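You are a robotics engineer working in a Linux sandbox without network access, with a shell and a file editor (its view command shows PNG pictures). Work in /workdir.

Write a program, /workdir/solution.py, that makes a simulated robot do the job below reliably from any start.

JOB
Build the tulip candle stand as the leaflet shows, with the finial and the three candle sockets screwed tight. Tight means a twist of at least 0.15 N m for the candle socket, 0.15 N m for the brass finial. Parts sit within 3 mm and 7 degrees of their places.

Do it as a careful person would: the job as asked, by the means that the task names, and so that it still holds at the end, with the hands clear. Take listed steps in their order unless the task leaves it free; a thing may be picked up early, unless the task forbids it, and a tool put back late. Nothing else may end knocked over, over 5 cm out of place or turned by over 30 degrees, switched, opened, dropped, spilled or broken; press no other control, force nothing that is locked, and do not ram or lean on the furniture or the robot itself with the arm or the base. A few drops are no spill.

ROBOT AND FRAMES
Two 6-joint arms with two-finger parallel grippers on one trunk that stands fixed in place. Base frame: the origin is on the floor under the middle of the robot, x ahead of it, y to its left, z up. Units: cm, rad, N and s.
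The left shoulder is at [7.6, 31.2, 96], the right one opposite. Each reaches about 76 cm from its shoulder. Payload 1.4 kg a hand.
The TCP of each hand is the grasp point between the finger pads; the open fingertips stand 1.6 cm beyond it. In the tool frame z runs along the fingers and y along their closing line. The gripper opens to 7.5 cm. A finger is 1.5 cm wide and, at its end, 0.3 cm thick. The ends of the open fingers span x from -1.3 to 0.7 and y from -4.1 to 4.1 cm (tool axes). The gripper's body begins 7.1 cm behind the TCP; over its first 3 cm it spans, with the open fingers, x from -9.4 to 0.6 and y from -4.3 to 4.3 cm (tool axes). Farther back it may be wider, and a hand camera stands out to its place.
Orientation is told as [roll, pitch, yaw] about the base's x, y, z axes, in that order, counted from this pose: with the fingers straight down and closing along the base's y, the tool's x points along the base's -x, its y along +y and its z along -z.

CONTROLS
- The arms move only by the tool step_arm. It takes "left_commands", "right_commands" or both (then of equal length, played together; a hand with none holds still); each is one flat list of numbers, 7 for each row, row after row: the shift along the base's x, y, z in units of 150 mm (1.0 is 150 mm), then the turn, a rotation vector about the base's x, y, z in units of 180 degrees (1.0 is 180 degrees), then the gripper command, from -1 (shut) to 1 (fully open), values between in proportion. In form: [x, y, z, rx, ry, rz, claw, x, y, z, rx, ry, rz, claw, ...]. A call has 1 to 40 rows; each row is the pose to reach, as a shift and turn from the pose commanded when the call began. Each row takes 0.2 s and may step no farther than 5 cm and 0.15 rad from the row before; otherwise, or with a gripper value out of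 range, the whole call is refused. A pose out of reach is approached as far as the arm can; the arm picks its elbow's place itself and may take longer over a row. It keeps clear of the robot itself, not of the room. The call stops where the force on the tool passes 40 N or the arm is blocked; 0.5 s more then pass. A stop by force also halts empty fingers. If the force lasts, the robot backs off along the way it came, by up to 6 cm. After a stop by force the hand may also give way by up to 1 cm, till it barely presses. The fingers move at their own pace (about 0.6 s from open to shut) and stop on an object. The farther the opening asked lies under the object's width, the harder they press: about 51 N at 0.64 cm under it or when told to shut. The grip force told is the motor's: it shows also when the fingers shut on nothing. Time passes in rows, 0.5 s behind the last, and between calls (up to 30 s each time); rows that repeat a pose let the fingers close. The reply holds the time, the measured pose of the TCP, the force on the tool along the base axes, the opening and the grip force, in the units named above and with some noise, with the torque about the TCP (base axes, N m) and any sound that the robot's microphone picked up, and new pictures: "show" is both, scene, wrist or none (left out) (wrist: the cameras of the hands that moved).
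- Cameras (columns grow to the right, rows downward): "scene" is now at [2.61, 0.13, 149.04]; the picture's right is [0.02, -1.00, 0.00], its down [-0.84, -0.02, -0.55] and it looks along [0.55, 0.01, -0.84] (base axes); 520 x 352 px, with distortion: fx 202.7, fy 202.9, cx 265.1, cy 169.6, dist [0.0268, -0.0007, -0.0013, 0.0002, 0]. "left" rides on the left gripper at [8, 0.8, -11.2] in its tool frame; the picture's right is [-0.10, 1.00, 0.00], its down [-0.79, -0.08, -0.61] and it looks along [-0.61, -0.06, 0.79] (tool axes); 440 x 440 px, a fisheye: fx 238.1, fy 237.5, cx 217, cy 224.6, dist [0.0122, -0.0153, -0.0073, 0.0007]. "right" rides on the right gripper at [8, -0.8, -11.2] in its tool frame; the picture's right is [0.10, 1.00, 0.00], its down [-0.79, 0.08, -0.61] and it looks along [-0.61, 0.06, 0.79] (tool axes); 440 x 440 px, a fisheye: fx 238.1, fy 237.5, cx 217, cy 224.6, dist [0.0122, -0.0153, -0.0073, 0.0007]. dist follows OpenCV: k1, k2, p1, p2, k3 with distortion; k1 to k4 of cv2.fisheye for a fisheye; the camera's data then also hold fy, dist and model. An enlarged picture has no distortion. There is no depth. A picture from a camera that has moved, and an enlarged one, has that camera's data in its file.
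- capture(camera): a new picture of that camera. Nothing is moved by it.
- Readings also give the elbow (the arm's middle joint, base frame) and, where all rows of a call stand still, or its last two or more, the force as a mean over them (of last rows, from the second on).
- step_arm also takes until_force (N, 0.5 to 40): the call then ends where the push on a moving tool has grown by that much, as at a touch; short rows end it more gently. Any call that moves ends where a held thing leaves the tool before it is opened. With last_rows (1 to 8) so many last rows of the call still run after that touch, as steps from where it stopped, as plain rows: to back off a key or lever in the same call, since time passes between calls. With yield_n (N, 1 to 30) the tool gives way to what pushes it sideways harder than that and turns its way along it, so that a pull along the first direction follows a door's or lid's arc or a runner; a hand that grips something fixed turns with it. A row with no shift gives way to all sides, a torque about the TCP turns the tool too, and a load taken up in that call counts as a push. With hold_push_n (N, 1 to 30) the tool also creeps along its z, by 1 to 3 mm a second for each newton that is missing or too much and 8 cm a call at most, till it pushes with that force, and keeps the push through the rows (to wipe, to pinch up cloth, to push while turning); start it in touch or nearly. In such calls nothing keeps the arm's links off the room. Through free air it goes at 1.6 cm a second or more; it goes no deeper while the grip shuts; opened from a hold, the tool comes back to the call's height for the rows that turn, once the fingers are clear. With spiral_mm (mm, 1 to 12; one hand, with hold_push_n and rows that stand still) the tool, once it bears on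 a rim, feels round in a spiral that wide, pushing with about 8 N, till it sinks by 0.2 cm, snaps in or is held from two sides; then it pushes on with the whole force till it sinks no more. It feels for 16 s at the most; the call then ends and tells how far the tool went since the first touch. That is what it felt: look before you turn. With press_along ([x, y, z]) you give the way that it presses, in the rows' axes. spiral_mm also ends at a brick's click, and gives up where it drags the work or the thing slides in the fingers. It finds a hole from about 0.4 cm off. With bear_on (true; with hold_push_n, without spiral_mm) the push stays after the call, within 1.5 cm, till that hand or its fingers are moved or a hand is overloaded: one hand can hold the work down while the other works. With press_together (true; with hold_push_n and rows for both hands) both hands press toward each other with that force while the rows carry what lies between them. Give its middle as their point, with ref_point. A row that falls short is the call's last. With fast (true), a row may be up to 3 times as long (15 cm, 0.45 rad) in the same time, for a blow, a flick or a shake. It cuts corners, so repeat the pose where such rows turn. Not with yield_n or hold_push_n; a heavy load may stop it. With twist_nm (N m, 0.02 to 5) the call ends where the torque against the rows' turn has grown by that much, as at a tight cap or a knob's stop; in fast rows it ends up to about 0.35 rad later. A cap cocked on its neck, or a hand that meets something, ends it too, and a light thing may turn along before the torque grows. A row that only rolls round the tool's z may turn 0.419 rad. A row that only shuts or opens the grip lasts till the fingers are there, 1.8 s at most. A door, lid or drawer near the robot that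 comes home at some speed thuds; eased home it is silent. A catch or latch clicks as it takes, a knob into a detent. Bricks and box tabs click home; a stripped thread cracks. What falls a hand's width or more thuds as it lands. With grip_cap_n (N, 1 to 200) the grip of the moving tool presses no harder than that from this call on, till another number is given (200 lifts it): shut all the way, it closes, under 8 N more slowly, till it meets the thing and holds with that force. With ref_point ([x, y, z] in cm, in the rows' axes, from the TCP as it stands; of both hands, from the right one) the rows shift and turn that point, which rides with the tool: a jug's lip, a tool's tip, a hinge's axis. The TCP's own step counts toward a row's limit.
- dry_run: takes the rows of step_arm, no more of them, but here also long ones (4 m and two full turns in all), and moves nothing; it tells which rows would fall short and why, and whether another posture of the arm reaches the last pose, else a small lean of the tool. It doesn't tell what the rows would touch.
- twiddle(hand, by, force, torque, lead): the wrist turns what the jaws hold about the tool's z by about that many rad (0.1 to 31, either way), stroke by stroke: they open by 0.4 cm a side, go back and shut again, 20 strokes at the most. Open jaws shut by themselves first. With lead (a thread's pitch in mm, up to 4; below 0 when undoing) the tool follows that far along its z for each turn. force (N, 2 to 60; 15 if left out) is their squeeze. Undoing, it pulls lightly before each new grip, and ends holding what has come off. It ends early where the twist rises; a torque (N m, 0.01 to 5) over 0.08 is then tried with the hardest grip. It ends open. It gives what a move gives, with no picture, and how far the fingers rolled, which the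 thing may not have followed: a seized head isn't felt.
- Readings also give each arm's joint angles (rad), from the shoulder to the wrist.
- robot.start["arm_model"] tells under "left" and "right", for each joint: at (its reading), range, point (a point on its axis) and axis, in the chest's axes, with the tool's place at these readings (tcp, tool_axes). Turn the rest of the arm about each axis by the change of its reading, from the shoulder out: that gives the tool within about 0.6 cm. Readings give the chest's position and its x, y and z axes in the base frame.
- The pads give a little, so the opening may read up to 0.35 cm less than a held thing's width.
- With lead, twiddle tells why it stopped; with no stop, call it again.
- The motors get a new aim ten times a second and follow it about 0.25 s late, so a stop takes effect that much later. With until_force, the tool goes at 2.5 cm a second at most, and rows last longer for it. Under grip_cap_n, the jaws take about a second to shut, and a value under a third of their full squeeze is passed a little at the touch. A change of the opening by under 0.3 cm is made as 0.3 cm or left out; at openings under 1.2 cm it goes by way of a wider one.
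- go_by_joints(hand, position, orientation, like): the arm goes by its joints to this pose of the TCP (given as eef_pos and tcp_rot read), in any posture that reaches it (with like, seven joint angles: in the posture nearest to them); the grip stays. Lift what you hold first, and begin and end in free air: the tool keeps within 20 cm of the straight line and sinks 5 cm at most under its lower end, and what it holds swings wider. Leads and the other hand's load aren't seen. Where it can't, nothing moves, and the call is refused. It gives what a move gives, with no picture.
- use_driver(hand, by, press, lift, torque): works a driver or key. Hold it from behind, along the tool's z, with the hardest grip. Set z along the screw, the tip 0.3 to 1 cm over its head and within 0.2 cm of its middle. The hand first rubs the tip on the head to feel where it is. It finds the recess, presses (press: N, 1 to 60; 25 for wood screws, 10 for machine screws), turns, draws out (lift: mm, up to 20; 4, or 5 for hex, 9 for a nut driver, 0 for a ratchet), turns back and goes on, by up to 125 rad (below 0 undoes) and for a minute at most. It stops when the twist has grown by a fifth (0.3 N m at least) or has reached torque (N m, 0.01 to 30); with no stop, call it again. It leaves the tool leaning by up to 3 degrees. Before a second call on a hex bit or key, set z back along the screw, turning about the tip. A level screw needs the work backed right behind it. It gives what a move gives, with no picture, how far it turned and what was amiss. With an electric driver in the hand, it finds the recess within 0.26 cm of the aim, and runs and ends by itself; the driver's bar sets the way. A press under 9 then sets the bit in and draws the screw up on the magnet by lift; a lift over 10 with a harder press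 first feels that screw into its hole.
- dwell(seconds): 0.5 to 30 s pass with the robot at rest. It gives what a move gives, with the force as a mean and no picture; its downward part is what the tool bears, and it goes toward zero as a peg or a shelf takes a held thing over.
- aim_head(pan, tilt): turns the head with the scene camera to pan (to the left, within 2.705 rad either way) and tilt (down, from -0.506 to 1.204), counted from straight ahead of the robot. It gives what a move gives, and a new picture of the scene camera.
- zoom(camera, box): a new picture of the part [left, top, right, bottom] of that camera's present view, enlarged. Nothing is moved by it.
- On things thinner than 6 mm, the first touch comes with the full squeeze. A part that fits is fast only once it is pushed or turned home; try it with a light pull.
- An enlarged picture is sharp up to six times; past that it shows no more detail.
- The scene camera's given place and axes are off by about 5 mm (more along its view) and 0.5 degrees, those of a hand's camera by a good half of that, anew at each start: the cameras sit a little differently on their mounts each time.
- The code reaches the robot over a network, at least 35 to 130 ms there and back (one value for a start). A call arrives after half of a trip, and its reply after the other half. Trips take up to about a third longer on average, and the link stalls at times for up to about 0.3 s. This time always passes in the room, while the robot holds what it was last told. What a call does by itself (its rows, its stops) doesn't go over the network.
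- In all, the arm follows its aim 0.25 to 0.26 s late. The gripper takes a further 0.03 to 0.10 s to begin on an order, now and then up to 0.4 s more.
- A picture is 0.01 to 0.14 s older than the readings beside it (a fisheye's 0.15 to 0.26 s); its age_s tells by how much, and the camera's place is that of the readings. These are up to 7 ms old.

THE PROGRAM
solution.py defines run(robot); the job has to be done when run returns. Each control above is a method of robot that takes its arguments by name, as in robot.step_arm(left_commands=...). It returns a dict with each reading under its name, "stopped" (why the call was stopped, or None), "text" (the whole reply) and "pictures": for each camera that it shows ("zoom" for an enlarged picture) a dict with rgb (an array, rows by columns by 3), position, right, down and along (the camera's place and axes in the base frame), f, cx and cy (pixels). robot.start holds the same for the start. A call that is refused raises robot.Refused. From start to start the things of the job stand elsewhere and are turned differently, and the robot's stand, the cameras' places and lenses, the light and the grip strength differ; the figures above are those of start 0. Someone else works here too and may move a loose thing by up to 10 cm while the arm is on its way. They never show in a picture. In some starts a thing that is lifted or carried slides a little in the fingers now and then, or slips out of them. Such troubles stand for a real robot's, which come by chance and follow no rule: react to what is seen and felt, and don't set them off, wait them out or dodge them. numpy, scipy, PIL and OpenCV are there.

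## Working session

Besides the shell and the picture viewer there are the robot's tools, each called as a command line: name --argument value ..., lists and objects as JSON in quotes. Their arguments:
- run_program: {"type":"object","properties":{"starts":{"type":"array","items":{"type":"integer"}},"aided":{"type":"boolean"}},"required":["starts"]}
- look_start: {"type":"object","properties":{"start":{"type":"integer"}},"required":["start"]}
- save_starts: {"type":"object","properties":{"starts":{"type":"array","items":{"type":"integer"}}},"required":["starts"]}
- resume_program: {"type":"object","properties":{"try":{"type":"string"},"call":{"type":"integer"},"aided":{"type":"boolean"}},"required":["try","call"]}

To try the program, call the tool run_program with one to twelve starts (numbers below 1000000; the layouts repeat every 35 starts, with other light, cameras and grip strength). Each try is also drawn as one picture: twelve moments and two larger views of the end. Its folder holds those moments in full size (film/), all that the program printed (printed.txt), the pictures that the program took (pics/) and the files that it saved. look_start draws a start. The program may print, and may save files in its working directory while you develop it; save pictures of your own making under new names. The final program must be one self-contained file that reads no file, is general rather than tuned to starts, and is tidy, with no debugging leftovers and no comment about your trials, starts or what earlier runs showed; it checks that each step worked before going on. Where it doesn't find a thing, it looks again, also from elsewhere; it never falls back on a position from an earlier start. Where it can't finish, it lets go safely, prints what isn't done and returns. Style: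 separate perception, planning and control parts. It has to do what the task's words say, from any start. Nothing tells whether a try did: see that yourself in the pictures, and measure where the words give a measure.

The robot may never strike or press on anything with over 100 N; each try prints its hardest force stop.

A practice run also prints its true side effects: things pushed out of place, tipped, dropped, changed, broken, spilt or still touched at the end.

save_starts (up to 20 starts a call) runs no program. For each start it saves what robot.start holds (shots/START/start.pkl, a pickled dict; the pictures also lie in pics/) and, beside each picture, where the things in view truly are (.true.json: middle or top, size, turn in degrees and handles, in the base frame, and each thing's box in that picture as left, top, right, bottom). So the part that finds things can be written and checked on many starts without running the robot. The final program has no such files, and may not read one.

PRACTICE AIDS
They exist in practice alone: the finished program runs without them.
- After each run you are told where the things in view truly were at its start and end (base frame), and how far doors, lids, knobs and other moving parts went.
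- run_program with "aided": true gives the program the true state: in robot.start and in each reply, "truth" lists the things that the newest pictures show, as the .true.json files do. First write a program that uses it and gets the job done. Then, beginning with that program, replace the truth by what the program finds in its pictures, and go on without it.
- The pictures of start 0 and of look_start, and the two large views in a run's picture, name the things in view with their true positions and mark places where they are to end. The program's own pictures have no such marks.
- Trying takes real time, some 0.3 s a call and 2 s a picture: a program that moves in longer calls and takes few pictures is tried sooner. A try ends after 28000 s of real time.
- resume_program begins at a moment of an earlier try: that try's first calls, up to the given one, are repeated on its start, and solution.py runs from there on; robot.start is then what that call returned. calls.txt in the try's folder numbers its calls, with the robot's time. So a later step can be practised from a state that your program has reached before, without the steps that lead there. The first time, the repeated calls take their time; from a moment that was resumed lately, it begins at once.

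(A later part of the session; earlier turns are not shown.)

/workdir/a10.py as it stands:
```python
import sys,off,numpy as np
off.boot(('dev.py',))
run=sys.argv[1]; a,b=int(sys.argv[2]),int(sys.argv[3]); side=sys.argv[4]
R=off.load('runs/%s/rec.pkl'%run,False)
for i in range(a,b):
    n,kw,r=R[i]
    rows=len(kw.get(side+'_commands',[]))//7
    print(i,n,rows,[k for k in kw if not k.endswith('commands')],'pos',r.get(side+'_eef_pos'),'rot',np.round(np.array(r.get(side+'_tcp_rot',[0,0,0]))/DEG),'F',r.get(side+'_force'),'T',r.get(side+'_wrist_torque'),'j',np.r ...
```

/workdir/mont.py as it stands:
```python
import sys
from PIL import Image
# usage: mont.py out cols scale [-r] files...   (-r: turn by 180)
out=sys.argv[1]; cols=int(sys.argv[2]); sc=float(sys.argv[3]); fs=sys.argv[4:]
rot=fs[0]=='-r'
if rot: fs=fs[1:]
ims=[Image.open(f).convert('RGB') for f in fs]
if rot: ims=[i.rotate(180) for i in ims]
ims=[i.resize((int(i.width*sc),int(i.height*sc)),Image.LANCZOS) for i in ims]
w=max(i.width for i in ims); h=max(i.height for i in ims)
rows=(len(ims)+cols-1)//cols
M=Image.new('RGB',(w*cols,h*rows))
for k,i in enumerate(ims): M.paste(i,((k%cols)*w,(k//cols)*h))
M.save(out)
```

```bash
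cd /workdir && cat src/35_fit.py src/37_find.py
```

```text
# =====================================================================================
# Perception: pictures, and the fit of shapes to the edges in them
# =====================================================================================

def camera_pose(data):
    return pose(data['position'], square_up(np.array([data['right'], data['down'], data['along']], float).T))


class Lens:
    """How a camera, given as a frame, maps points to pixels."""

    def __init__(self, data, camera):
        self.camera = camera
        self.size = np.array(data['rgb'].shape[1::-1])
        self.focal = np.array([data['f'], data.get('fy', data['f'])], float)
        self.centre = np.array([data['cx'], data['cy']], float)
        self.model, self.dist = data.get('model'), data.get('dist')

    def lens(self, points):
        """Pixels of points given in the camera's axes."""
        if self.model == 'fisheye':
            off = np.maximum(np.hypot(points[:, 0], points[:, 1]), 1e-9)
            angle = np.arctan2(off, points[:, 2])
            square = np.minimum(angle, 1.2) ** 2
            gain = angle * (1 + sum(k * square ** (i + 1) for i, k in enumerate(self.dist))) / off
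            return points[:, :2] * gain[:, None] * self.focal + self.centre
        flat = points[:, :2] / np.maximum(points[:, 2:], 1e-3)
        if self.model is not None:
            k1, k2, p1, p2, k3 = self.dist
            x, y = flat.T
            square = np.minimum(x * x + y * y, 4)
            flat = flat * (1 + square * (k1 + square * (k2 + square * k3)))[:, None] + np.c_[
                2 * p1 * x * y + p2 * (square + 2 * x * x), p1 * (square + 2 * y * y) + 2 * p2 * x * y]
        return flat * self.focal + self.centre

    def project(self, points):
        return self.lens(apply(inv(self.camera.at), np.atleast_2d(points)))

    def slopes(self, points):
        """Pixels of the points, and how they move with the points (n x 2 x 3)."""
        nearby = self.project(np.vstack([points + 1e-3 * e for e in (0, X, Y, Z)])).reshape(4, -1, 2)
        return nearby[0], np.moveaxis(nearby[1:] - nearby[0], 0, 2) * 1e3

    def rays(self, pixels):
        """Directions of sight of pixels."""
        pixels = np.atleast_2d(pixels)
        flat = (pixels - self.centre) / self.focal

        def direction():
            if self.model != 'fisheye':
                return np.c_[flat, np.ones(len(flat))]
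            angle = np.maximum(np.linalg.norm(flat, axis=1, keepdims=True), 1e-9)
            return np.c_[flat * np.sin(angle) / angle, np.cos(angle)]

        for _ in range(6):
            flat = flat + 0.9 * (pixels - self.lens(direction())) / self.focal
        return unit(direction() @ self.camera.at[:3, :3].T)

    def on_level(self, pixels, height):
        """Where the sight lines of pixels meet a level plane."""
        eye, rays = self.camera.at[:3, 3], self.rays(pixels)
        return eye + rays * ((height - eye[2]) / np.minimum(rays[:, 2:], -1e-3))

    def inside(self, pixels, margin=3):
        within = np.all((pixels > margin) & (pixels < self.size - 1 - margin), axis=1)
        if self.model == 'fisheye':
            within &= np.linalg.norm((pixels - self.centre) / self.focal, axis=1) < 1.0
        return within


class Picture(Lens):
    """One picture, with the edges in it."""

    BINS = 8

    def __init__(self, data, camera):
        super().__init__(data, camera)
        self.rgb = np.ascontiguousarray(data['rgb'])
        tone = cv2.GaussianBlur(np.sqrt(self.rgb.astype(np.float32) + 12), (0, 0), 0.9)
        self.slope = [cv2.Sobel(tone, cv2.CV_32F, *order, ksize=3) / 8 for order in ((1, 0), (0, 1))]
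        self.grain = max(0.02, float(np.percentile(np.sqrt(sum(g ** 2 for g in self.slope).sum(axis=2)), 30)))
        self.maps = {}

    @staticmethod
    def sample(image, pixels):
        shape = pixels.shape[:-1]
        flat = pixels.reshape(shape[0], -1, 2).astype(np.float32)
        values = cv2.remap(image, flat, None, cv2.INTER_LINEAR, borderMode=cv2.BORDER_REPLICATE)
        return values.reshape(shape + image.shape[2:])

    @cached_property
    def tints(self):
        """How much each pixel has the colour of each material, with the table's wood as the reference."""
        red, green, blue = cv2.split(np.log(cv2.GaussianBlur(self.rgb.astype(np.float32), (0, 0), 0.7) + 10))
        light = green - np.percentile(green, 92)
        warmth = red - blue
        warmth = warmth - np.percentile(warmth[light > -0.35], 75)
        ruby, pale = ramp(red - green, 0.45, 0.7), ramp(light, -0.9, -0.5)
        tints = {'ruby': ruby, 'brass': ramp(warmth + 1.3 * np.maximum(light + 0.03, 0), 0.15, 0.4) * (1 - ruby),
                 'wax': pale * np.exp(-((warmth + 0.08) / 0.11) ** 2),
                 'tray': ramp(light, -1.3, -1.0) * ramp(-warmth, 0.15, 0.23)}
        return {name: tint.astype(np.float32) for name, tint in tints.items()}

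    def changes(self, earlier):
        """The pixels where something has come or gone since an earlier picture from the same place."""
        grid = np.stack(np.meshgrid(*map(np.arange, self.size)), axis=2).reshape(-1, 2)
        pixels = earlier.project(self.camera.at[:3, 3] + self.rays(grid)).reshape(*self.size[::-1], 2)
        now, then = (np.log(cv2.GaussianBlur(rgb.astype(np.float32), (0, 0), 1.5) + 20)
                     for rgb in (self.rgb, self.sample(earlier.rgb, pixels)))
        return (np.abs(now - then - cv2.blur(now - then, (81, 81))).max(axis=2) > 0.15).astype(np.uint8)

    def salience(self, strength):
        return strength ** 2 / (strength ** 2 + (2.5 * self.grain + 0.08) ** 2)

    def edges_across(self, pixels, normals, reach, keep=5):
        """For each pixel the edges that cross its normal within reach: their offsets and their worth."""
        steps = np.arange(-math.ceil(reach) - 1, math.ceil(reach) + 2)
        tangents = normals[:, ::-1] * (-1, 1)
        grid = (pixels[:, None, None] + steps[None, :, None, None] * normals[:, None, None]
                + np.array([-1.5, 0, 1.5])[None, None, :, None] * tangents[:, None, None])
        gx, gy = (self.sample(g, grid).mean(axis=2) for g in self.slope)
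        across = np.linalg.norm(gx * normals[:, None, :1] + gy * normals[:, None, 1:], axis=2)
        along = np.linalg.norm(gx * tangents[:, None, :1] + gy * tangents[:, None, 1:], axis=2)
        before, here, after = across[:, :-2], across[:, 1:-1], across[:, 2:]
        square_on = (here ** 2 / (here ** 2 + along[:, 1:-1] ** 2 + 1e-9)) ** 5
        worth = self.salience(here) * square_on * (0.6 + 0.4 * here / (across.max(axis=1, keepdims=True) + 1e-9))
        worth = worth * ((here > before) & (here >= after))
        offsets = steps[1:-1] + np.clip(0.5 * (after - before) / np.maximum(2 * here - before - after, 1e-6), -1, 1)
        best = np.argsort(-worth, axis=1)[:, :keep]
        return np.take_along_axis(offsets, best, 1), np.take_along_axis(worth, best, 1)

    def edge_maps(self, slack):
        """For each direction, how much more edge lies within slack pixels than is usual thereabouts."""
        if slack not in self.maps:
            gx, gy = self.slope
            xx, yy, xy = (gx * gx).sum(axis=2), (gy * gy).sum(axis=2), (gx * gy).sum(axis=2)
            size, angle = np.sqrt(xx + yy), 0.5 * np.arctan2(2 * xy, xx - yy)
            ridge = self.salience(size) * (size >= 0.8 * cv2.dilate(size, np.ones((3, 3), np.uint8)))
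            maps = []
            for k in range(self.BINS):
                one = (ridge * np.cos(angle - k * math.pi / self.BINS) ** 12).astype(np.float32)
                one = cv2.dilate(one, cv2.getStructuringElement(cv2.MORPH_ELLIPSE, (2 * slack - 1,) * 2))
                one = cv2.GaussianBlur(one, (0, 0), 0.4 + 0.4 * slack)
                maps.append(one - 0.6 * cv2.blur(one, (10 * slack + 11,) * 2))
            self.maps[slack] = np.array(maps)
        return self.maps[slack]


class Sighting:
    """The edge points of one body that one picture should show."""

    def __init__(self, picture, body, blockers, most=500):
        self.picture, self.body = picture, body
        at, eye = body.at, picture.camera.at[:3, 3]
        points, tangents, outward, outline, shows = body.shape.edges(apply(inv(at), eye))
        index = np.flatnonzero(shows & picture.inside(picture.project(apply(at, points))))
        self.wanted, self.framed = np.count_nonzero(shows), len(index)
        spacing = body.shape.spacing * max(1.0, len(index) / (2 * most))
        if len(index) > 2 * most:
            index = index[np.linspace(0, len(index) - 1, 2 * most).astype(int)]
        lifted = apply(at, points + 0.03 * outward)
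        for other in dict.fromkeys([body, *blockers]):
            back = inv(other.at)
            index = index[~other.shape.hides(apply(back, eye), apply(back, lifted[index]))]
        pixels, slope = picture.slopes(apply(at, points[index]))
        along = np.einsum('nij,nj->ni', slope, tangents[index] @ at[:3, :3].T)
        normals = unit(along)[:, ::-1] * (-1, 1)
        outward = np.einsum('nij,nj->ni', slope, outward[index] @ at[:3, :3].T)
        self.normals = normals * np.where(np.sum(normals * outward, axis=1, keepdims=True) < 0, -1, 1)
        self.points, self.pixels, self.outline = points[index], pixels, outline[index]
        self.weights = np.where(self.outline, 1.0, 0.6) * np.minimum(np.linalg.norm(along, axis=1) * spacing / 3, 1)
        self.scale = float(np.median(np.linalg.norm(slope, axis=2))) if len(index) else 1.0
        self.offsets = self.worth = None

    def __len__(self):
        return len(self.points)

    def search(self, reach):
        self.offsets, self.worth = self.picture.edges_across(self.pixels, self.normals, reach)

    def misses(self, pixels, tolerance):
        """How far the likeliest edge lies from each point, and how much it counts."""
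        gaps = self.offsets - np.sum((pixels - self.pixels) * self.normals, axis=1, keepdims=True)
        likely = self.worth / (1 + (gaps / tolerance) ** 2) ** 2
        best = np.argmax(likely, axis=1)[:, None]
        return np.take_along_axis(gaps, best, 1)[:, 0], np.take_along_axis(likely, best, 1)[:, 0]

    def support(self, tolerance=2.5):
        """The share of the expected edges that the picture does show."""
        if len(self) < 6:
            return 0.0
        self.search(2 * tolerance)
        return float(np.sum(self.misses(self.pixels, tolerance)[1] * self.weights) / np.sum(self.weights))

    def edge_scores(self, pixels, slack):
        """For each of some sets of pixels that the points might take, how much edge of the right direction lies there."""
        picture = self.picture
        x, y = np.moveaxis(np.clip(np.round(pixels), 0, picture.size - 1).astype(int), 2, 0)
        bins = np.round(np.arctan2(*self.normals.T[::-1]) / math.pi * picture.BINS).astype(int) % picture.BINS
        return picture.edge_maps(slack)[bins, y, x] @ self.weights / self.weights.sum()

    def contrast(self, tint, shifts):
        """How much more of a tint lies just inside the outline than just outside, for each shift in pixels."""
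        pixels, step = self.pixels[self.outline] + shifts[:, None], 2 * self.normals[self.outline]
        tint = self.picture.tints[tint]
        return np.mean(Picture.sample(tint, pixels - step) - Picture.sample(tint, pixels + step), axis=1)

    def motion(self):
        """Present pixels of the points, their slopes by the body's twist, and that twist's by the estimate."""
        body, camera = self.body.at, self.picture.camera.at
        points = apply(body, self.points)
        pixels, slope = self.picture.slopes(points)
        by_twist = np.concatenate([slope, np.cross((points - body[:3, 3])[:, None], slope)], 2)
        return pixels, by_twist, self.body.slope() - lever(body[:3, 3] - camera[:3, 3]) @ self.picture.camera.slope()

    def doubt(self):
        """By how many pixels the points are uncertain."""
        _, by_twist, rows = self.motion()
        cov = rows @ self.body.estimate.cov @ rows.T
        return math.sqrt(max(0.0, np.mean(np.sum(by_twist @ cov * by_twist, axis=(1, 2)))))


class Fit:
    """Corrects the estimate until the bodies' edges lie on those in the pictures."""

    def __init__(self, estimate, pictures, bodies, blockers):
        self.estimate, self.pictures, self.bodies, self.blockers = estimate, pictures, bodies, blockers
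        self.prior = estimate.save()

    def sighting(self, picture, body, most=400):
        return Sighting(picture, body, self.blockers, most)

    def undo(self):
        self.estimate.restore(self.prior)

    @staticmethod
    def condensed(errors, by_twist, rows):
        """The same least-squares term in six rows."""
        basis, triangle = np.linalg.qr(by_twist)
        return basis.T @ errors, triangle @ rows

    def step(self, terms, prior):
        if terms:
            errors, rows = zip(*terms)
            self.estimate.correct(np.concatenate(errors), np.vstack(rows), prior)

    def refine(self, tolerances=(5, 3, 2, 1.5), views=None, prior=None):
        views = views or [(picture, body) for picture in self.pictures for body in self.bodies]
        for tolerance in tolerances:
            sightings = [s for s in (self.sighting(*view) for view in views) if len(s) >= 6]
            views = [(s.picture, s.body) for s in sightings]
            for s in sightings:
                s.search(2 * tolerance + 1)
            for _ in range(3):
                terms = []
                for s in sightings:
                    pixels, by_twist, rows = s.motion()
                    gaps, likely = s.misses(pixels, tolerance)
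                    share = min(1.0, 100 / np.sum(s.weights))
                    noise = math.hypot(0.5 * tolerance, s.body.shape.error * s.scale)
                    weight = np.sqrt(likely * s.weights * share) / noise
                    across = np.einsum('ni,nij->nj', s.normals, by_twist)
                    terms.append(self.condensed(-gaps * weight, across * weight[:, None], rows))
                self.step(terms, prior or self.prior)
        return self

    def slide(self, picture, bodies, reach, turns=(0.0,), scales=(1.0,)):
        """Finds where in the picture, within reach pixels, the bodies' edges fit best, and moves them there."""
        sightings = [s for s in (self.sighting(picture, body, 200) for body in bodies) if len(s) >= 6]
        if not sightings:
            return self
        pixels = np.vstack([s.pixels for s in sightings])
        normals = np.vstack([s.normals for s in sightings])
        weights = np.concatenate([s.weights for s in sightings])
        middle, best = pixels.mean(axis=0), (-np.inf, None)
        slack = 2 if np.ptp(pixels, axis=0).max() < 220 else 3
        span = int(reach) // slack * slack
        margin = span + 40
        maps = np.pad(picture.edge_maps(slack), ((0, 0), (margin, margin), (margin, margin)))
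        steps = np.arange(-span, span + 1, slack)
        nearness = 1 - 0.15 * np.add.outer(steps ** 2, steps ** 2) / max(span, 1) ** 2
        for turn in turns:
            bins = np.round((np.arctan2(normals[:, 1], normals[:, 0]) + turn) / math.pi * picture.BINS).astype(int)
            for scale in scales:
                matrix = scale * rot(Z * turn)[:2, :2]
                moved = np.clip(np.round((pixels - middle) @ matrix.T + middle), -39, picture.size + 38)
                total = 0
                for (x, y), k, weight in zip(moved.astype(int) + margin, bins % picture.BINS, weights):
                    total = total + weight * maps[k, y - span:y + span + 1:slack, x - span:x + span + 1:slack]
                total = total * nearness
                row, column = np.unravel_index(np.argmax(total), total.shape)
                if total[row, column] > best[0]:
                    best = total[row, column], (matrix, np.array([steps[column], steps[row]]))
        matrix, shift = best[1]
        before = self.estimate.save()
        for _ in range(3):
            terms = []
            for s in sightings:
                now, by_twist, rows = s.motion()
                weight = math.sqrt(3 / len(pixels)) / slack
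                errors = now - ((s.pixels - middle) @ matrix.T + middle + shift)
                terms.append(self.condensed(errors.ravel() * weight, by_twist.reshape(-1, 6) * weight, rows))
            self.step(terms, before)
        return self

    def seek(self, picture, bodies):
        """Finds bodies, all together, in a picture in which they are too uncertain to be refined at once."""
        sightings = [s for s in (self.sighting(picture, body, 150) for body in bodies) if len(s) >= 12]
        doubt = np.median([s.doubt() for s in sightings]) if sightings else 0
        if doubt > 2:
            bodies, pixels = [s.body for s in sightings], np.vstack([s.pixels for s in sightings])
            warp = min(0.03, 0.5 * doubt / np.sqrt(np.sum(pixels.var(axis=0))))
            wide = doubt > 10
            self.slide(picture, bodies, min(3 * doubt + 4, 150), (0, -warp, warp) if wide else (0.0,),
                       (1, 1 - 1.5 * warp, 1 + 1.5 * warp) if wide else (1.0,))
            self.refine((5, 3), [(picture, body) for body in bodies], self.estimate.save())

    def run(self, groups):
        """Finds group after group of bodies in each picture, then fits them all together."""
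        for picture in self.pictures:
            for group in groups:
                self.seek(picture, group)
        return self.refine()

    def promising(self, body, twists, count=5):
        """Those few of many twists of a body, from where it was expected, that put its edges nearest to edges in the pictures."""
        local = nudged(body.nominal, self.prior[0][body.block])
        scores, places = np.zeros(len(twists)), []
        for picture in self.pictures:
            sighting = self.sighting(picture, body, 60)
            turned = np.einsum('nij,mj->nmi', Rotation.from_rotvec(twists[:, 3:]).as_matrix(), sighting.points @ local[:3, :3].T)
            points = apply(body.parent.at, turned + (local[:3, 3] + twists[:, :3])[:, None])
            if len(sighting):
                pixels = picture.project(points.reshape(-1, 3)).reshape(len(twists), -1, 2)
                scores += sighting.edge_scores(pixels, 3) * sighting.weights.sum()
                places.append(points)
        chosen = []
        while places and len(chosen) < count and np.isfinite(scores).any():
            chosen.append(np.argmax(scores))
            scores[np.linalg.norm(places[0] - places[0][chosen[-1]], axis=2).max(axis=1) < 0.35] = -np.inf
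        return twists[chosen]

    def retry(self, body, twists):
        """Fits again from other starting poses of a body, and keeps what the pictures bear out best."""
        best = self.support([body]) + 0.03, self.estimate.save()
        views = [(picture, body) for picture in self.pictures]
        mean, cov = self.estimate.save()
        for twist in twists:
            start, wide, prior = mean.copy(), cov.copy(), self.prior[1].copy()
            start[body.block] = self.prior[0][body.block] + twist
            prior[body.block, body.block] += np.outer(twist, twist)
            wide[body.block, body.block] += prior[body.block, body.block]
            self.estimate.restore((start, wide))
            self.refine((8, 5, 3), views, (start, wide))
            if self.support([body]) > best[0] - 0.05:
                self.refine((3, 2, 1.5), prior=(self.prior[0], prior))
                best = max(best, (self.support([body]), self.estimate.save()), key=lambda option: option[0])
        self.estimate.restore(best[1])
        return self

    def support(self, bodies, pictures=None):
        """The share of some bodies' expected edges that the pictures show."""
        sightings = [self.sighting(picture, body) for picture in pictures or self.pictures for body in bodies]
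        return sum(s.support() * len(s) for s in sightings) / max(sum(len(s) for s in sightings), 1)

# =====================================================================================
# Perception: the table, and the search for parts on it
# =====================================================================================

class Layout:
    """A map of the trays, and of the stretch of table that they span."""

    CELL, CORNER, SIZE = 0.5, np.array([10.0, -80.0]), (160, 320)

    def __init__(self, outlines):
        self.outlines = sorted(outlines, key=lambda corners: -corners[:, 1].mean())
        self.trays = [corners.mean(axis=0) for corners in self.outlines]
        self.places = [np.mean(self.trays, axis=0), *self.trays]
        self.bounds = ConvexHull(np.vstack(outlines)).equations

    @classmethod
    def floors(cls, picture, level):
        """The corners of the two largest patches in a picture that look like the floors of trays."""
        cells = np.stack(np.meshgrid(*map(np.arange, cls.SIZE), indexing='ij'), axis=2).reshape(-1, 2)
        pixels = picture.project(np.c_[cls.CORNER + cls.CELL * cells, np.full(len(cells), level + 1.0)])
        grey = (Picture.sample(picture.tints['tray'], pixels.reshape(*cls.SIZE, 2)) > 0.6).astype(np.uint8)
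        grey = cv2.morphologyEx(grey, cv2.MORPH_OPEN, np.ones((2, 2), np.uint8))
        patches = cv2.findContours(grey, cv2.RETR_EXTERNAL, cv2.CHAIN_APPROX_SIMPLE)[0]
        boxes = [cv2.minAreaRect(patch) for patch in sorted(patches, key=cv2.contourArea, reverse=True)]
        floors = [cls.CORNER + cls.CELL * cv2.boxPoints(box)[:, ::-1] for box in boxes
                  if 18 < min(box[1]) * cls.CELL and max(box[1]) * cls.CELL < 42]
        return [corners for corners in floors if 28 < corners[:, 0].mean() < 66][:2]

    def on_tray(self, points):
        """How far points lie within the crest of a tray's rim; outside of it that is below zero."""
        gaps = []
        for middle, corners in zip(self.trays, self.outlines):
            sides = np.diff(corners[:3], axis=0)
            halves = (np.linalg.norm(sides, axis=1) + RIM_WIDTH) / 2
            gaps.append(box_gaps(np.abs((points[..., :2] - middle) @ unit(sides).T) - halves))
        return -np.minimum(*gaps)

    def within(self, points):
        """How far points lie within the stretch that the trays span."""
        return -np.max(points[..., :2] @ self.bounds[:, :2].T + self.bounds[:, 2], axis=-1)

    def ground(self, points):
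        """How high above the table a thing stands at these points."""
        return TRAY_FLOOR * ramp(self.on_tray(points), -1.0, 1.0)

    def room(self, points):
        """How far these points are from the trays and from where the table may end."""
        return np.minimum(-self.on_tray(points), self.within(points) + 2.7)


class Match:
    """A place where a picture seems to show a part of some kind in one of its ways to rest."""

    def __init__(self, camera, kind, shape, rest, place, score):
        self.camera, self.kind, self.shape, self.score = camera, kind, shape, score
        self.rest, self.at = rest, shifted(rest, place)

    def spread(self, propped=False):
        """How far the part may be from there, if it rests flat or else is propped up on something."""
        lying = is_lying(self.at)
        yaw = 0.1 if self.kind.round and not lying else 6
        return spread(0.7, 12, 0.8, 1.5 * yaw) if propped else spread(0.5, 2 if lying else 0.2, 0.1 if lying else 0.03, yaw)

    def differs(self, other):
        marks = np.array([(0, 0, 0), (0, 0, self.kind.height), self.kind.grip_point])
        return self.shape is not other.shape or np.abs(apply(self.at, marks) - apply(other.at, marks)).max() > 0.9


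def gap_between(one, other):
    """How far apart two parts or matches are, seen from above."""
    one, other = (thing.kind.cylinders(thing.at) for thing in (one, other))
    return np.min(cdist(one[:, :2], other[:, :2]) - one[:, 3:4] - other[:, 3])


def uncovered(picture, parts):
    """The pixels that none of these parts takes up."""
    mask = np.ones(picture.size[::-1], np.uint8)
    rim = np.array([heading(k * math.pi / 6) for k in range(12)])
    for part in parts:
        for x, y, radius, low, high in part.kind.bulk:
            corners = np.vstack([(x, y, z) + (radius + 0.25) * rim for z in (low, high + 0.25)])
            pixels = picture.project(apply(part.at, corners))
            if picture.inside(pixels, -100).all():
                cv2.fillConvexPoly(mask, cv2.convexHull(np.round(pixels).astype(np.int32)), 0)
    return mask


def distinct(matches, count):
    """The first few matches that differ from each other."""
    chosen = []
    for match in matches:
        if len(chosen) < count and all(match.differs(other) for other in chosen):
            chosen.append(match)
    return chosen


def search(picture, mask, kind, rests, shape, layout, level, bonus=0.0):
    """The places on the table where a kind, resting in one of some ways, fits the edges and tints in a mask of a picture."""
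    tint = cv2.blur(picture.tints[kind.tint], (5, 5)) * mask
    rows, columns = np.nonzero(tint[::2, ::2] > 0.3)
    seeds, eye = 2.0 * np.c_[columns, rows], picture.camera.at[:3, 3]
    found = []
    for rest in rests if len(seeds) else ():
        mark = apply(rest, kind.mark)
        spots = picture.on_level(seeds, level + TRAY_FLOOR + mark[2])
        spots = picture.on_level(seeds, level + layout.ground(spots - mark)[:, None] + mark[2])
        usable = np.flatnonzero((layout.within(spots - mark) > -14) & picture.inside(seeds))
        cells = np.floor(spots[usable, :2] / (0.11 * (eye[2] - level))).astype(int) @ (1000, 1)
        for cell in np.unique(cells):
            members = usable[cells == cell]
            centre = spots[members].mean(axis=0)
            sighting = Sighting(picture, Anchor(None, shifted(rest, centre - mark), shape), [], 50)
            if len(members) < 4 or sighting.framed < 0.9 * sighting.wanted or sighting.outline.sum() < 8:
                continue
            shifts = seeds[members] - picture.project(centre)
            scores = sighting.edge_scores(sighting.pixels + shifts[:, None], 2) + 0.5 * sighting.contrast(kind.tint, shifts)
            found += [Match(picture.camera, kind, shape, rest, spots[members[i]] - mark, scores[i] + bonus)
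                      for i in np.argsort(-scores)[:12:3] if scores[i] > kind.likeness * (1 - 2 * bonus)]
    return found
```

```bash
cd /workdir && cat src/40_eyes.py; cat lint.py; awk 'length>130 {print FILENAME": "FNR": "length}' src/*.py
```

```text
# =====================================================================================
# Perception: looking at the parts
# =====================================================================================

CLEAR = 0.33


class Part(Frame):
    """A part of the stand. Its parent is the table, the hand that holds it or the part that it sits on."""

    def __init__(self, kind, table):
        super().__init__(table, np.eye(4), np.zeros(6), kind.stored)
        self.kind, self.seat, self.rest, self.rivals = kind, None, np.eye(4), []

    @property
    def yaw(self):
        """The azimuth that tells how the part is turned; a round part that stands has none."""
        return azimuth_of(self.at[:3, 2]) if is_lying(self.at) else azimuth_of(self.at[:3, 0]) * (not self.kind.round)

    @property
    def middle(self):
        return apply(self.at, self.kind.middle)

    def slips(self, amounts):
        """Twists of the held part, from rows of how far it slides along the pads, swings between them and spins."""
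        axes = self.local[:3, :3]
        grip = axes @ self.kind.grip_point
        turns = np.outer(amounts[:, 2], Y) + np.outer(amounts[:, 3] * (not self.kind.round), axes[:, 2])
        return np.c_[amounts[:, :2] @ (X, Z) + grip - Rotation.from_rotvec(turns).apply(grip), turns]

    def big_slips(self, count=7000):
        """Many twists by which the held part may have slipped, from small to large; half of them slide far down."""
        random = np.random.default_rng(0)
        twists = self.slips(random.laplace(size=(count, 4)) * (0.25, 0.25, 5 * DEG, 6 * DEG))
        slides = random.uniform(0, self.kind.height - self.kind.tip_height, count // 2)
        twists[::2, :3] -= np.outer(slides, self.parent.at[2, :3])
        return twists

    def allow_slip(self, shift, angle):
        """Lets the held part have slipped a little."""
        twists = self.slips(np.diag([shift, shift, angle, angle]))
        self.loosen(np.r_[0, 0.01, 0, np.array([0.3, 0.1, 0.3]) * DEG])
        self.estimate.cov[self.block, self.block] += twists.T @ twists

    def centre_in_hand(self):
        """Takes into account that the pads hold the gripped axis midway between them and along their faces."""
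        for _ in range(2):
            local = self.local
            reach, axis = local[:3, :3] @ self.kind.grip_point, local[:3, 2]
            rows = np.zeros((2, len(self.estimate.mean)))
            rows[0, self.block] = lever(reach)[1] / 0.025
            rows[1, self.block] = np.r_[0, 0, 0, np.cross(axis, Y)] / (0.7 * DEG)
            self.estimate.correct(np.array([(local[1, 3] + reach[1]) / 0.025, axis[1] / (0.7 * DEG)]), rows)


class Seat:
    """Where a kind of part belongs on another part, and how far above that it begins to enter."""

    def __init__(self, kind, parent, local, entry):
        self.kind, self.parent, self.local, self.entry = kind, parent, local, entry
        self.part, self.done = None, False

    @property
    def at(self):
        return self.parent.at @ self.local

    def miss(self, part):
        """The twist by which a part is off this seat, in the seat's axes; a round part has no turn to be off by."""
        relative = inv(self.at) @ part.at
        turn = turn_between(Z, relative[:3, 2]) if part.kind.round else relative[:3, :3]
        return np.r_[relative[:3, 3], rotvec(turn)]

    def holds(self, part, rise=0.0):
        """Whether a part is seen to sit here, at most a rise too high."""
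        miss = self.miss(part)
        return np.hypot(*miss[:2]) < 0.32 and miss[2] < rise + 0.28 and np.linalg.norm(miss[3:]) < 6 * DEG

    def fill(self, part):
        if part is not None:
            part.seat = self
        elif self.part is not None:
            self.part.seat, self.done = None, False
        self.part = part


class Doubt:
    """A note that a part was not seen where and as it had seemed to be."""

    def __init__(self, part):
        self.kind, self.at = part.kind, part.at

    def concerns(self, thing):
        """Whether a part or a match is of that kind, and rests in that place and in that way."""
        alike = self.kind is thing.kind and is_lying(self.at) == is_lying(thing.at)
        return alike and np.linalg.norm((self.at - thing.at)[:2, 3]) < 1.5


class Eyes:
    """The cameras, and what has been seen with them."""

    def __init__(self, link, estimate, arms):
        self.link, self.estimate, self.arms = link, estimate, arms
        self.table = Frame(Anchor(estimate), upright((0, 0, 74.0)), spread(0, 0.02, 0.4, 0))
        self.lens = link.robot.start['pictures']['scene']
        self.camera = Frame(Anchor(estimate, camera_pose(self.lens)), np.eye(4), spread(0.6, 0.7, 0.9))
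        self.parts, self.holders, self.doubts, self.background = [], [], [], []
        self.lost = [Part(kind, self.table) for kinds in LOOK_ALIKES for kind in kinds for _ in range(kind.count)]
        self.foot, self.overview, self.layout = self.lost[0], None, None

    @property
    def level(self):
        return self.table.at[2, 3]

    @property
    def stand(self):
        """The foot and what is mounted on it."""
        return [part for part in self.parts if part is self.foot or part.seat]

    @property
    def loose(self):
        return [part for part in self.parts if part.parent is self.table and part is not self.foot]

    def near(self, point, radius):
        """The parts at rest that reach into a ball."""
        return [part for part in self.parts
                if part.parent not in self.arms and np.linalg.norm(part.middle - point) < radius + part.kind.size]

    def picture(self, arm, data):
        if not arm:
            self.camera.parent.at = camera_pose(data)
        return Picture(data, (arm or self).camera)

    def whole(self, arm):
        """A picture by an arm's camera or, with None, by the head's."""
        name = arm.side if arm else 'scene'
        return self.picture(arm, self.link.call('capture', camera=name)['pictures'][name])

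    def zoom(self, arm, centre, radius):
        """An enlarged picture round a point."""
        owner = arm or self
        whole = Lens(owner.lens, owner.camera)
        pixel = whole.project(centre)[0]
        half = max(radius * whole.focal[0] / np.linalg.norm(centre - owner.camera.at[:3, 3]), whole.size[1] / 12)
        half = np.minimum(half * whole.size / whole.size[1], whole.size / 2)
        pixel = np.clip(pixel, half, whole.size - half)
        box = [int(round(v)) for v in (*(pixel - half), *(pixel + half))]
        return self.picture(arm, self.link.call('zoom', camera=arm.side if arm else 'scene', box=box)['pictures']['zoom'])

    def fit(self, pictures, bodies):
        """Fits bodies to pictures: first all that is at rest as a whole, then the hands, their loads and the rest one by one."""
        riding = [body for body in bodies if body in self.arms or body.parent in self.arms]
        resting = [body for body in bodies if body not in riding]
        groups = [resting] + [[body] for body in riding + resting * (len(resting) > 1)]
        return Fit(self.estimate, pictures, bodies, [*self.arms, *self.parts]).run(groups)

    def look(self, arms, centre, radius):
        """Takes a picture round a point with the arm at work, and one with an arm that watches, and fits what is there.

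        Where the watcher's picture does not fit, its pose is sought more widely; if that fails too it is left out.
        """
        bodies = [arms[0], *filter(None, [arms[0].held]), *self.near(centre, radius)]
        pictures = [self.zoom(arm, centre, radius) for arm in arms]
        for doubt in (0, 0.5) * (len(arms) - 1):
            arms[1].loosen(doubt)
            fit = self.fit(pictures, bodies)
            if fit.support(bodies[1:], pictures[1:]) > CLEAR:
                return fit
            fit.undo()
        return self.fit(pictures[:1], bodies)

    def overlook(self, arm, parts):
        """Fits parts to all that an arm's camera sees; if they fit badly it tries a new picture, as the arm may have swung."""
        fit = self.fit([self.whole(arm)], [arm, *parts])
        if parts and fit.support(parts) < 0.44:
            fit.undo()
            arm.loosen(0.3)
            fit = self.fit([self.whole(arm)], [arm, *parts])
        return fit

    def turn_head(self, pan, tilt):
        self.overview = self.picture(None, self.link.call('aim_head', pan=pan, tilt=tilt)['pictures']['scene'])
        self.background = []

    def map_trays(self):
        """Maps the trays, and tells whether both are in view."""
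        outlines = Layout.floors(self.overview, self.level)
        if len(outlines) == 2:
            self.layout = Layout(outlines)
        return len(outlines) == 2

    def table_pictures(self):
        """The head's pictures of the middle of the table and of the trays."""
        return [self.zoom(None, np.r_[place, self.level + 3], 20) for place in self.layout.places]

    def remember(self):
        """Notes how the table looks while all is in order, so that a part that falls later shows as a change."""
        if not self.lost and all(lean_of(part.at) < 6 * DEG for part in self.loose):
            self.background = self.table_pictures()

    def lose(self, part):
        """Gives up what is known of a part's place."""
        if part.seat:
            part.seat.fill(None)
        self.parts.remove(part)
        self.lost.append(part)

    def doubt(self, part):
        self.doubts.append(Doubt(part))

    def doubted(self, thing):
        """How many doubts there are about a part or a match."""
        return sum(doubt.concerns(thing) for doubt in self.doubts)

    def trust(self, match):
        return match.score * 0.6 ** self.doubted(match)

    def adopt(self, part, match):
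        """Takes a lost part to rest on the table or a tray, where the line of sight to a match comes down."""
        at, camera = match.at, match.camera
        if part is self.foot:
            at = at @ upright((0, 0, 0), THIRD * round(wrap(part.yaw - azimuth_of(at[:3, 0])) / THIRD))
        sight = at[:3, 3] - camera.at[:3, 3]
        keep = np.diag([1.0, 1, 0, 0, 0, 1])
        keep[:2, 2] = -sight[:2] / sight[2]
        part.put(camera, inv(camera.at) @ at, np.zeros(6))
        part.attach(self.table, match.spread(), keep)
        part.nominal[2, 3] = self.layout.ground(at[:3, 3]) + match.rest[2, 3]
        part.rest, part.shape = match.rest, match.shape
        self.lost.remove(part)
        self.parts.append(part)

    def find(self, views, kinds):
        """Gives the lost parts of some look-alike kinds those free places that, all in all, match them best.

        Each view is a picture, and a mask of where in it a part may have fallen.
        """
        lost, matches, places = [part for part in self.lost if part.kind in kinds], [], []
        for kind, (picture, stirred) in product(dict.fromkeys(part.kind for part in lost), views):
            free, ground = uncovered(picture, self.parts), (self.layout, self.level)
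            matches += search(picture, free, kind, kind.rests, kind.stored, *ground)
            matches += search(picture, free * stirred, kind, kind.rests + kind.falls, kind.shape, *ground, 0.15)
        for match in sorted(matches, key=self.trust, reverse=True):
            if all(gap_between(match, other) > (-0.3 if other.kind in kinds else -2.5) for other in self.loose):
                place = next((place for place in places if gap_between(match, place[0]) < -0.3), None)
                (places if place is None else place).append([match] if place is None else match)
        options = [[[match for match in place if match.kind is part.kind] for place in places] for part in lost]
        scores = np.array([[self.trust(rivals[0]) if rivals else 0 for rivals in row] for row in options])
        for i, j in zip(*linear_sum_assignment(scores.reshape(len(lost), len(places)), maximize=True)):
            if rivals := options[i][j]:
                self.adopt(lost[i], rivals[0])
                standing = [match for match in rivals if not is_lying(match.at)]
                lost[i].rivals = distinct(standing[:1] + rivals, 7) if self.background and lost[i] is not self.foot else []

    def search_all(self, views):
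        """Searches views by one camera for the lost parts, and keeps those whose edges bear them out."""
        known = list(self.parts)
        for kinds in LOOK_ALIKES:
            self.find(views, kinds)
        found = [part for part in self.parts if part not in known]
        fit = self.fit([picture for picture, _ in views], found)
        for part in found:
            if fit.support([part]) < (0.2 if part.rivals else CLEAR):
                self.doubt(part)
                self.lose(part)

    def search_with(self, arm):
        """Searches all that an arm's camera sees."""
        picture = self.whole(arm)
        tint = sum(picture.tints[name] for name in {part.kind.tint for part in self.lost})
        self.search_all([(picture, cv2.blur(tint, (5, 5)) > cv2.blur(tint, (41, 41)) + 0.15)])

    def examine(self, part, pictures):
        """Settles in which of the ways that it seemed to a part rests, flat or propped up, from close pictures."""
        before, trials = self.estimate.save(), []
        for match, propped in product(part.rivals, (False, True)):
            self.estimate.restore(before)
            part.put(self.table, inv(self.table.at) @ match.at, match.spread(propped))
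            part.shape = match.shape
            support = self.fit(pictures, [part]).support([part])
            trials.append((support - 0.05 * propped, match, part.nominal, self.estimate.save()))
        support, match, part.nominal, state = max(trials, key=lambda trial: trial[0])
        self.estimate.restore(state if support > CLEAR else before)
        part.rest, part.shape, part.rivals = match.rest, match.shape, []
        if support <= CLEAR:
            self.doubt(part)
            self.lose(part)
        elif support > 0.5:
            self.doubts = [doubt for doubt in self.doubts if not doubt.concerns(part)]

    def find_stand(self, picture):
        """Finds the stand again, which may have been pushed or turned; a bare foot that does not show is given up."""
        before, nominal, trials = self.estimate.save(), self.foot.nominal, []
        for turn in sorted(range(-56, 57, 8), key=abs):
            self.estimate.restore(before)
            self.foot.nominal = nominal @ upright((0, 0, 0), turn * DEG)
            self.foot.loosen(spread(4, 0, 0, 3))
            trials.append((self.fit([picture], self.stand).support(self.stand), self.foot.nominal, self.estimate.save()))
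            if trials[-1][0] > 0.52:
                break
        support, self.foot.nominal, state = max(trials, key=lambda trial: trial[0])
        self.estimate.restore(state)
        if support < CLEAR:
            self.foot.nominal = nominal
            self.estimate.restore(before)
            if self.stand == [self.foot]:
                self.lose(self.foot)

    def survey(self):
        """Finds the stand and all loose parts with the head's camera.

        A part is kept if it is seen where it was: the more reason there is to think that it has moved, the more clearly.
        """
        pictures = self.table_pictures()
        changes = [picture.changes(earlier) for picture, earlier in zip(pictures, self.background or pictures)]
        if self.foot in self.parts:
            self.find_stand(pictures[0])
        fit = self.fit(pictures, self.loose)
        for part in self.loose:
            shown = np.array([1 - uncovered(picture, [part]) for picture in pictures])
            reasons = self.doubted(part) + int(np.sum(shown * changes) > 0.2 * np.sum(shown))
            if reasons > 1 or fit.support([part]) < (0.15, 0.45)[reasons]:
                self.lose(part)
        self.search_all([(picture, cv2.dilate(change, np.ones((9, 9), np.uint8))) for picture, change in zip(pictures, changes)])
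        self.background = self.background or pictures

    def check_round(self, arm, point):
        """Makes sure, with an arm's camera, that the loose parts round a point are still where they were."""
        parts = [part for part in self.near(point, 14) if part in self.loose]
        fit = self.overlook(arm, parts)
        sightings = [fit.sighting(fit.pictures[0], part) for part in parts if not self.doubted(part)]
        gone = [s.body for s in sightings if len(s) > 0.3 * s.wanted and s.support() < 0.24]
        for part in gone:
            self.doubt(part)
        if gone:
            fit.undo()
            raise Trouble('the %s is not where it was' % gone[0].kind)
        if fit.support(parts) < CLEAR:
            fit.undo()
            raise Trouble('the parts round the %s hand are not seen clearly' % arm.side)

    def missing(self):
        """The glasses of the stand that the head's camera does not see on it."""
        self.foot.loosen(spread(0.5, 0, 0, 1))
        fit = self.fit([self.zoom(None, self.foot.at[:3, 3] + 16 * Z, 15)], self.stand)
        return [part for part in self.stand if part.kind is GLASS and fit.support([part]) < CLEAR]
"finds undefined global names and unknown attributes in solution.py"
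import ast,builtins,sys,symtable
src=open('/workdir/solution.py').read(); tree=ast.parse(src)
top=symtable.symtable(src,'s','exec'); known={s.get_name() for s in top.get_symbols() if s.is_assigned() or s.is_imported() or s.is_namespace()}|set(dir(builtins))
used=set()
def walk(t):
    for s in t.get_symbols():
        if s.is_referenced() and (s.is_global() or t is top):
            used.add(s.get_name())
            if s.get_name() not in known: print('undefined',s.get_name(),'in',t.get_name())
    for c in t.get_children(): walk(c)
walk(top)
print('unused globals',sorted(known-set(dir(builtins))-used-{'run'}))
attrs={n.attr for n in ast.walk(tree) if isinstance(n,ast.Attribute) and isinstance(n.ctx,ast.Load)}
defs={f.name for c in tree.body if isinstance(c,ast.ClassDef) for f in c.body if isinstance(f,ast.FunctionDef)}
sets={n.attr for n in ast.walk(tree) if isinstance(n,ast.Attribute) and isinstance(n.ctx,ast.Store)}|{n.id for c in tree.body if isinstance(c,ast.ClassDef) for a in c.body if isinstance(a,ast.Assign) for n in ast.walk(a) if isinstance(n,ast.Name)}
print('unused members',sorted(x for x in (defs|sets)-attrs if not x.startswith('__')))
import numpy as np,cv2,math,os,time,pickle,traceback
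lib=set().union(*map(dir,(np,np.linalg,np.ndarray,cv2,math,list,dict,str,set,os,time,pickle,traceback,sys,sys.stdout)))
print('unknown attrs',sorted(attrs-defs-sets-lib))
print('long lines',sum(len(l)>130 for l in src.splitlines()))
src/50_plan.py: 342: 132
src/50_plan.py: 401: 132
src/70_skills.py: 130: 135
```

```bash
cd /workdir && grep -n "checkpoint pan3\|checkpoint socket1" runs/025_start147/log.txt; n=$(grep "checkpoint pan3" runs/025_start147/log.txt | awk '{print $NF}'); python a10.py 025_start147 $((n+4)) $((n+20)) right | cut -c1-220; python mont.py v/p147.png 3 0.8 runs/025_start147/f103.jpg runs/025_start147/f104.jpg runs/025_start147/f109.jpg
```

```text
221:== checkpoint pan3 at call 400
246:== checkpoint socket1 at call 450
404 zoom 0 ['camera', 'box'] pos None rot [0. 0. 0.] F None T None j [0] 
405 zoom 0 ['camera', 'box'] pos None rot [0. 0. 0.] F None T None j [0] 
406 step_arm 12 [] pos [27.18, -30.31, 86.89] rot [  2.  -8. -31.] F [-1.1, -0.3, -0.1] T [-0.01, 0.02, 0.06] j [-0.09 -0.11  0.    2.37  0.75  1.59  0.45] 
407 capture 0 ['camera'] pos None rot [0. 0. 0.] F None T None j [0] 
408 step_arm 13 [] pos [27.16, -30.69, 79.75] rot [  2.  -7. -31.] F [-0.3, -0.4, 1.1] T [-0.01, 0.06, 0.01] j [-0.1   0.09  0.    2.52  0.4   1.6   0.44] 
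409 zoom 0 ['camera', 'box'] pos None rot [0. 0. 0.] F None T None j [0] 
410 step_arm 13 [] pos [29.24, -30.94, 77.74] rot [  2. -12. -29.] F [-2.1, 5.2, 21.9] T [-1.8, 0.07, -0.05] j [-0.07  0.18  0.    2.54  0.22  1.64  0.43] 
411 step_arm 4 [] pos [29.25, -30.86, 77.64] rot [  1. -12. -29.] F [-1.8, 6.2, 21.3] T [-1.73, 0.04, -0.04] j [-0.06  0.18  0.    2.54  0.22  1.64  0.43] 
412 step_arm 17 [] pos [26.88, -30.27, 84.23] rot [  1.  -6. -29.] F [-0.4, 1.1, -1.0] T [-0.07, 0.0, -0.04] j [-0.08 -0.04  0.    2.42  0.64  1.6   0.43] 
413 step_arm 15 [] pos [20.94, -41.92, 98.95] rot [ -1. -24. -19.] F [0.5, 1.6, -2.0] T [0.0, -0.03, -0.06] j [-0.71 -0.53  0.    2.18  1.09  1.43 -0.36] 
414 zoom 0 ['camera', 'box'] pos None rot [0. 0. 0.] F None T None j [0] 
415 zoom 0 ['camera', 'box'] pos None rot [0. 0. 0.] F None T None j [0] 
416 zoom 0 ['camera', 'box'] pos None rot [0. 0. 0.] F None T None j [0] 
417 zoom 0 ['camera', 'box'] pos None rot [0. 0. 0.] F None T None j [0] 
418 zoom 0 ['camera', 'box'] pos None rot [0. 0. 0.] F None T None j [0] 
419 zoom 0 ['camera', 'box'] pos None rot [0. 0. 0.] F None T None j [0] 
```

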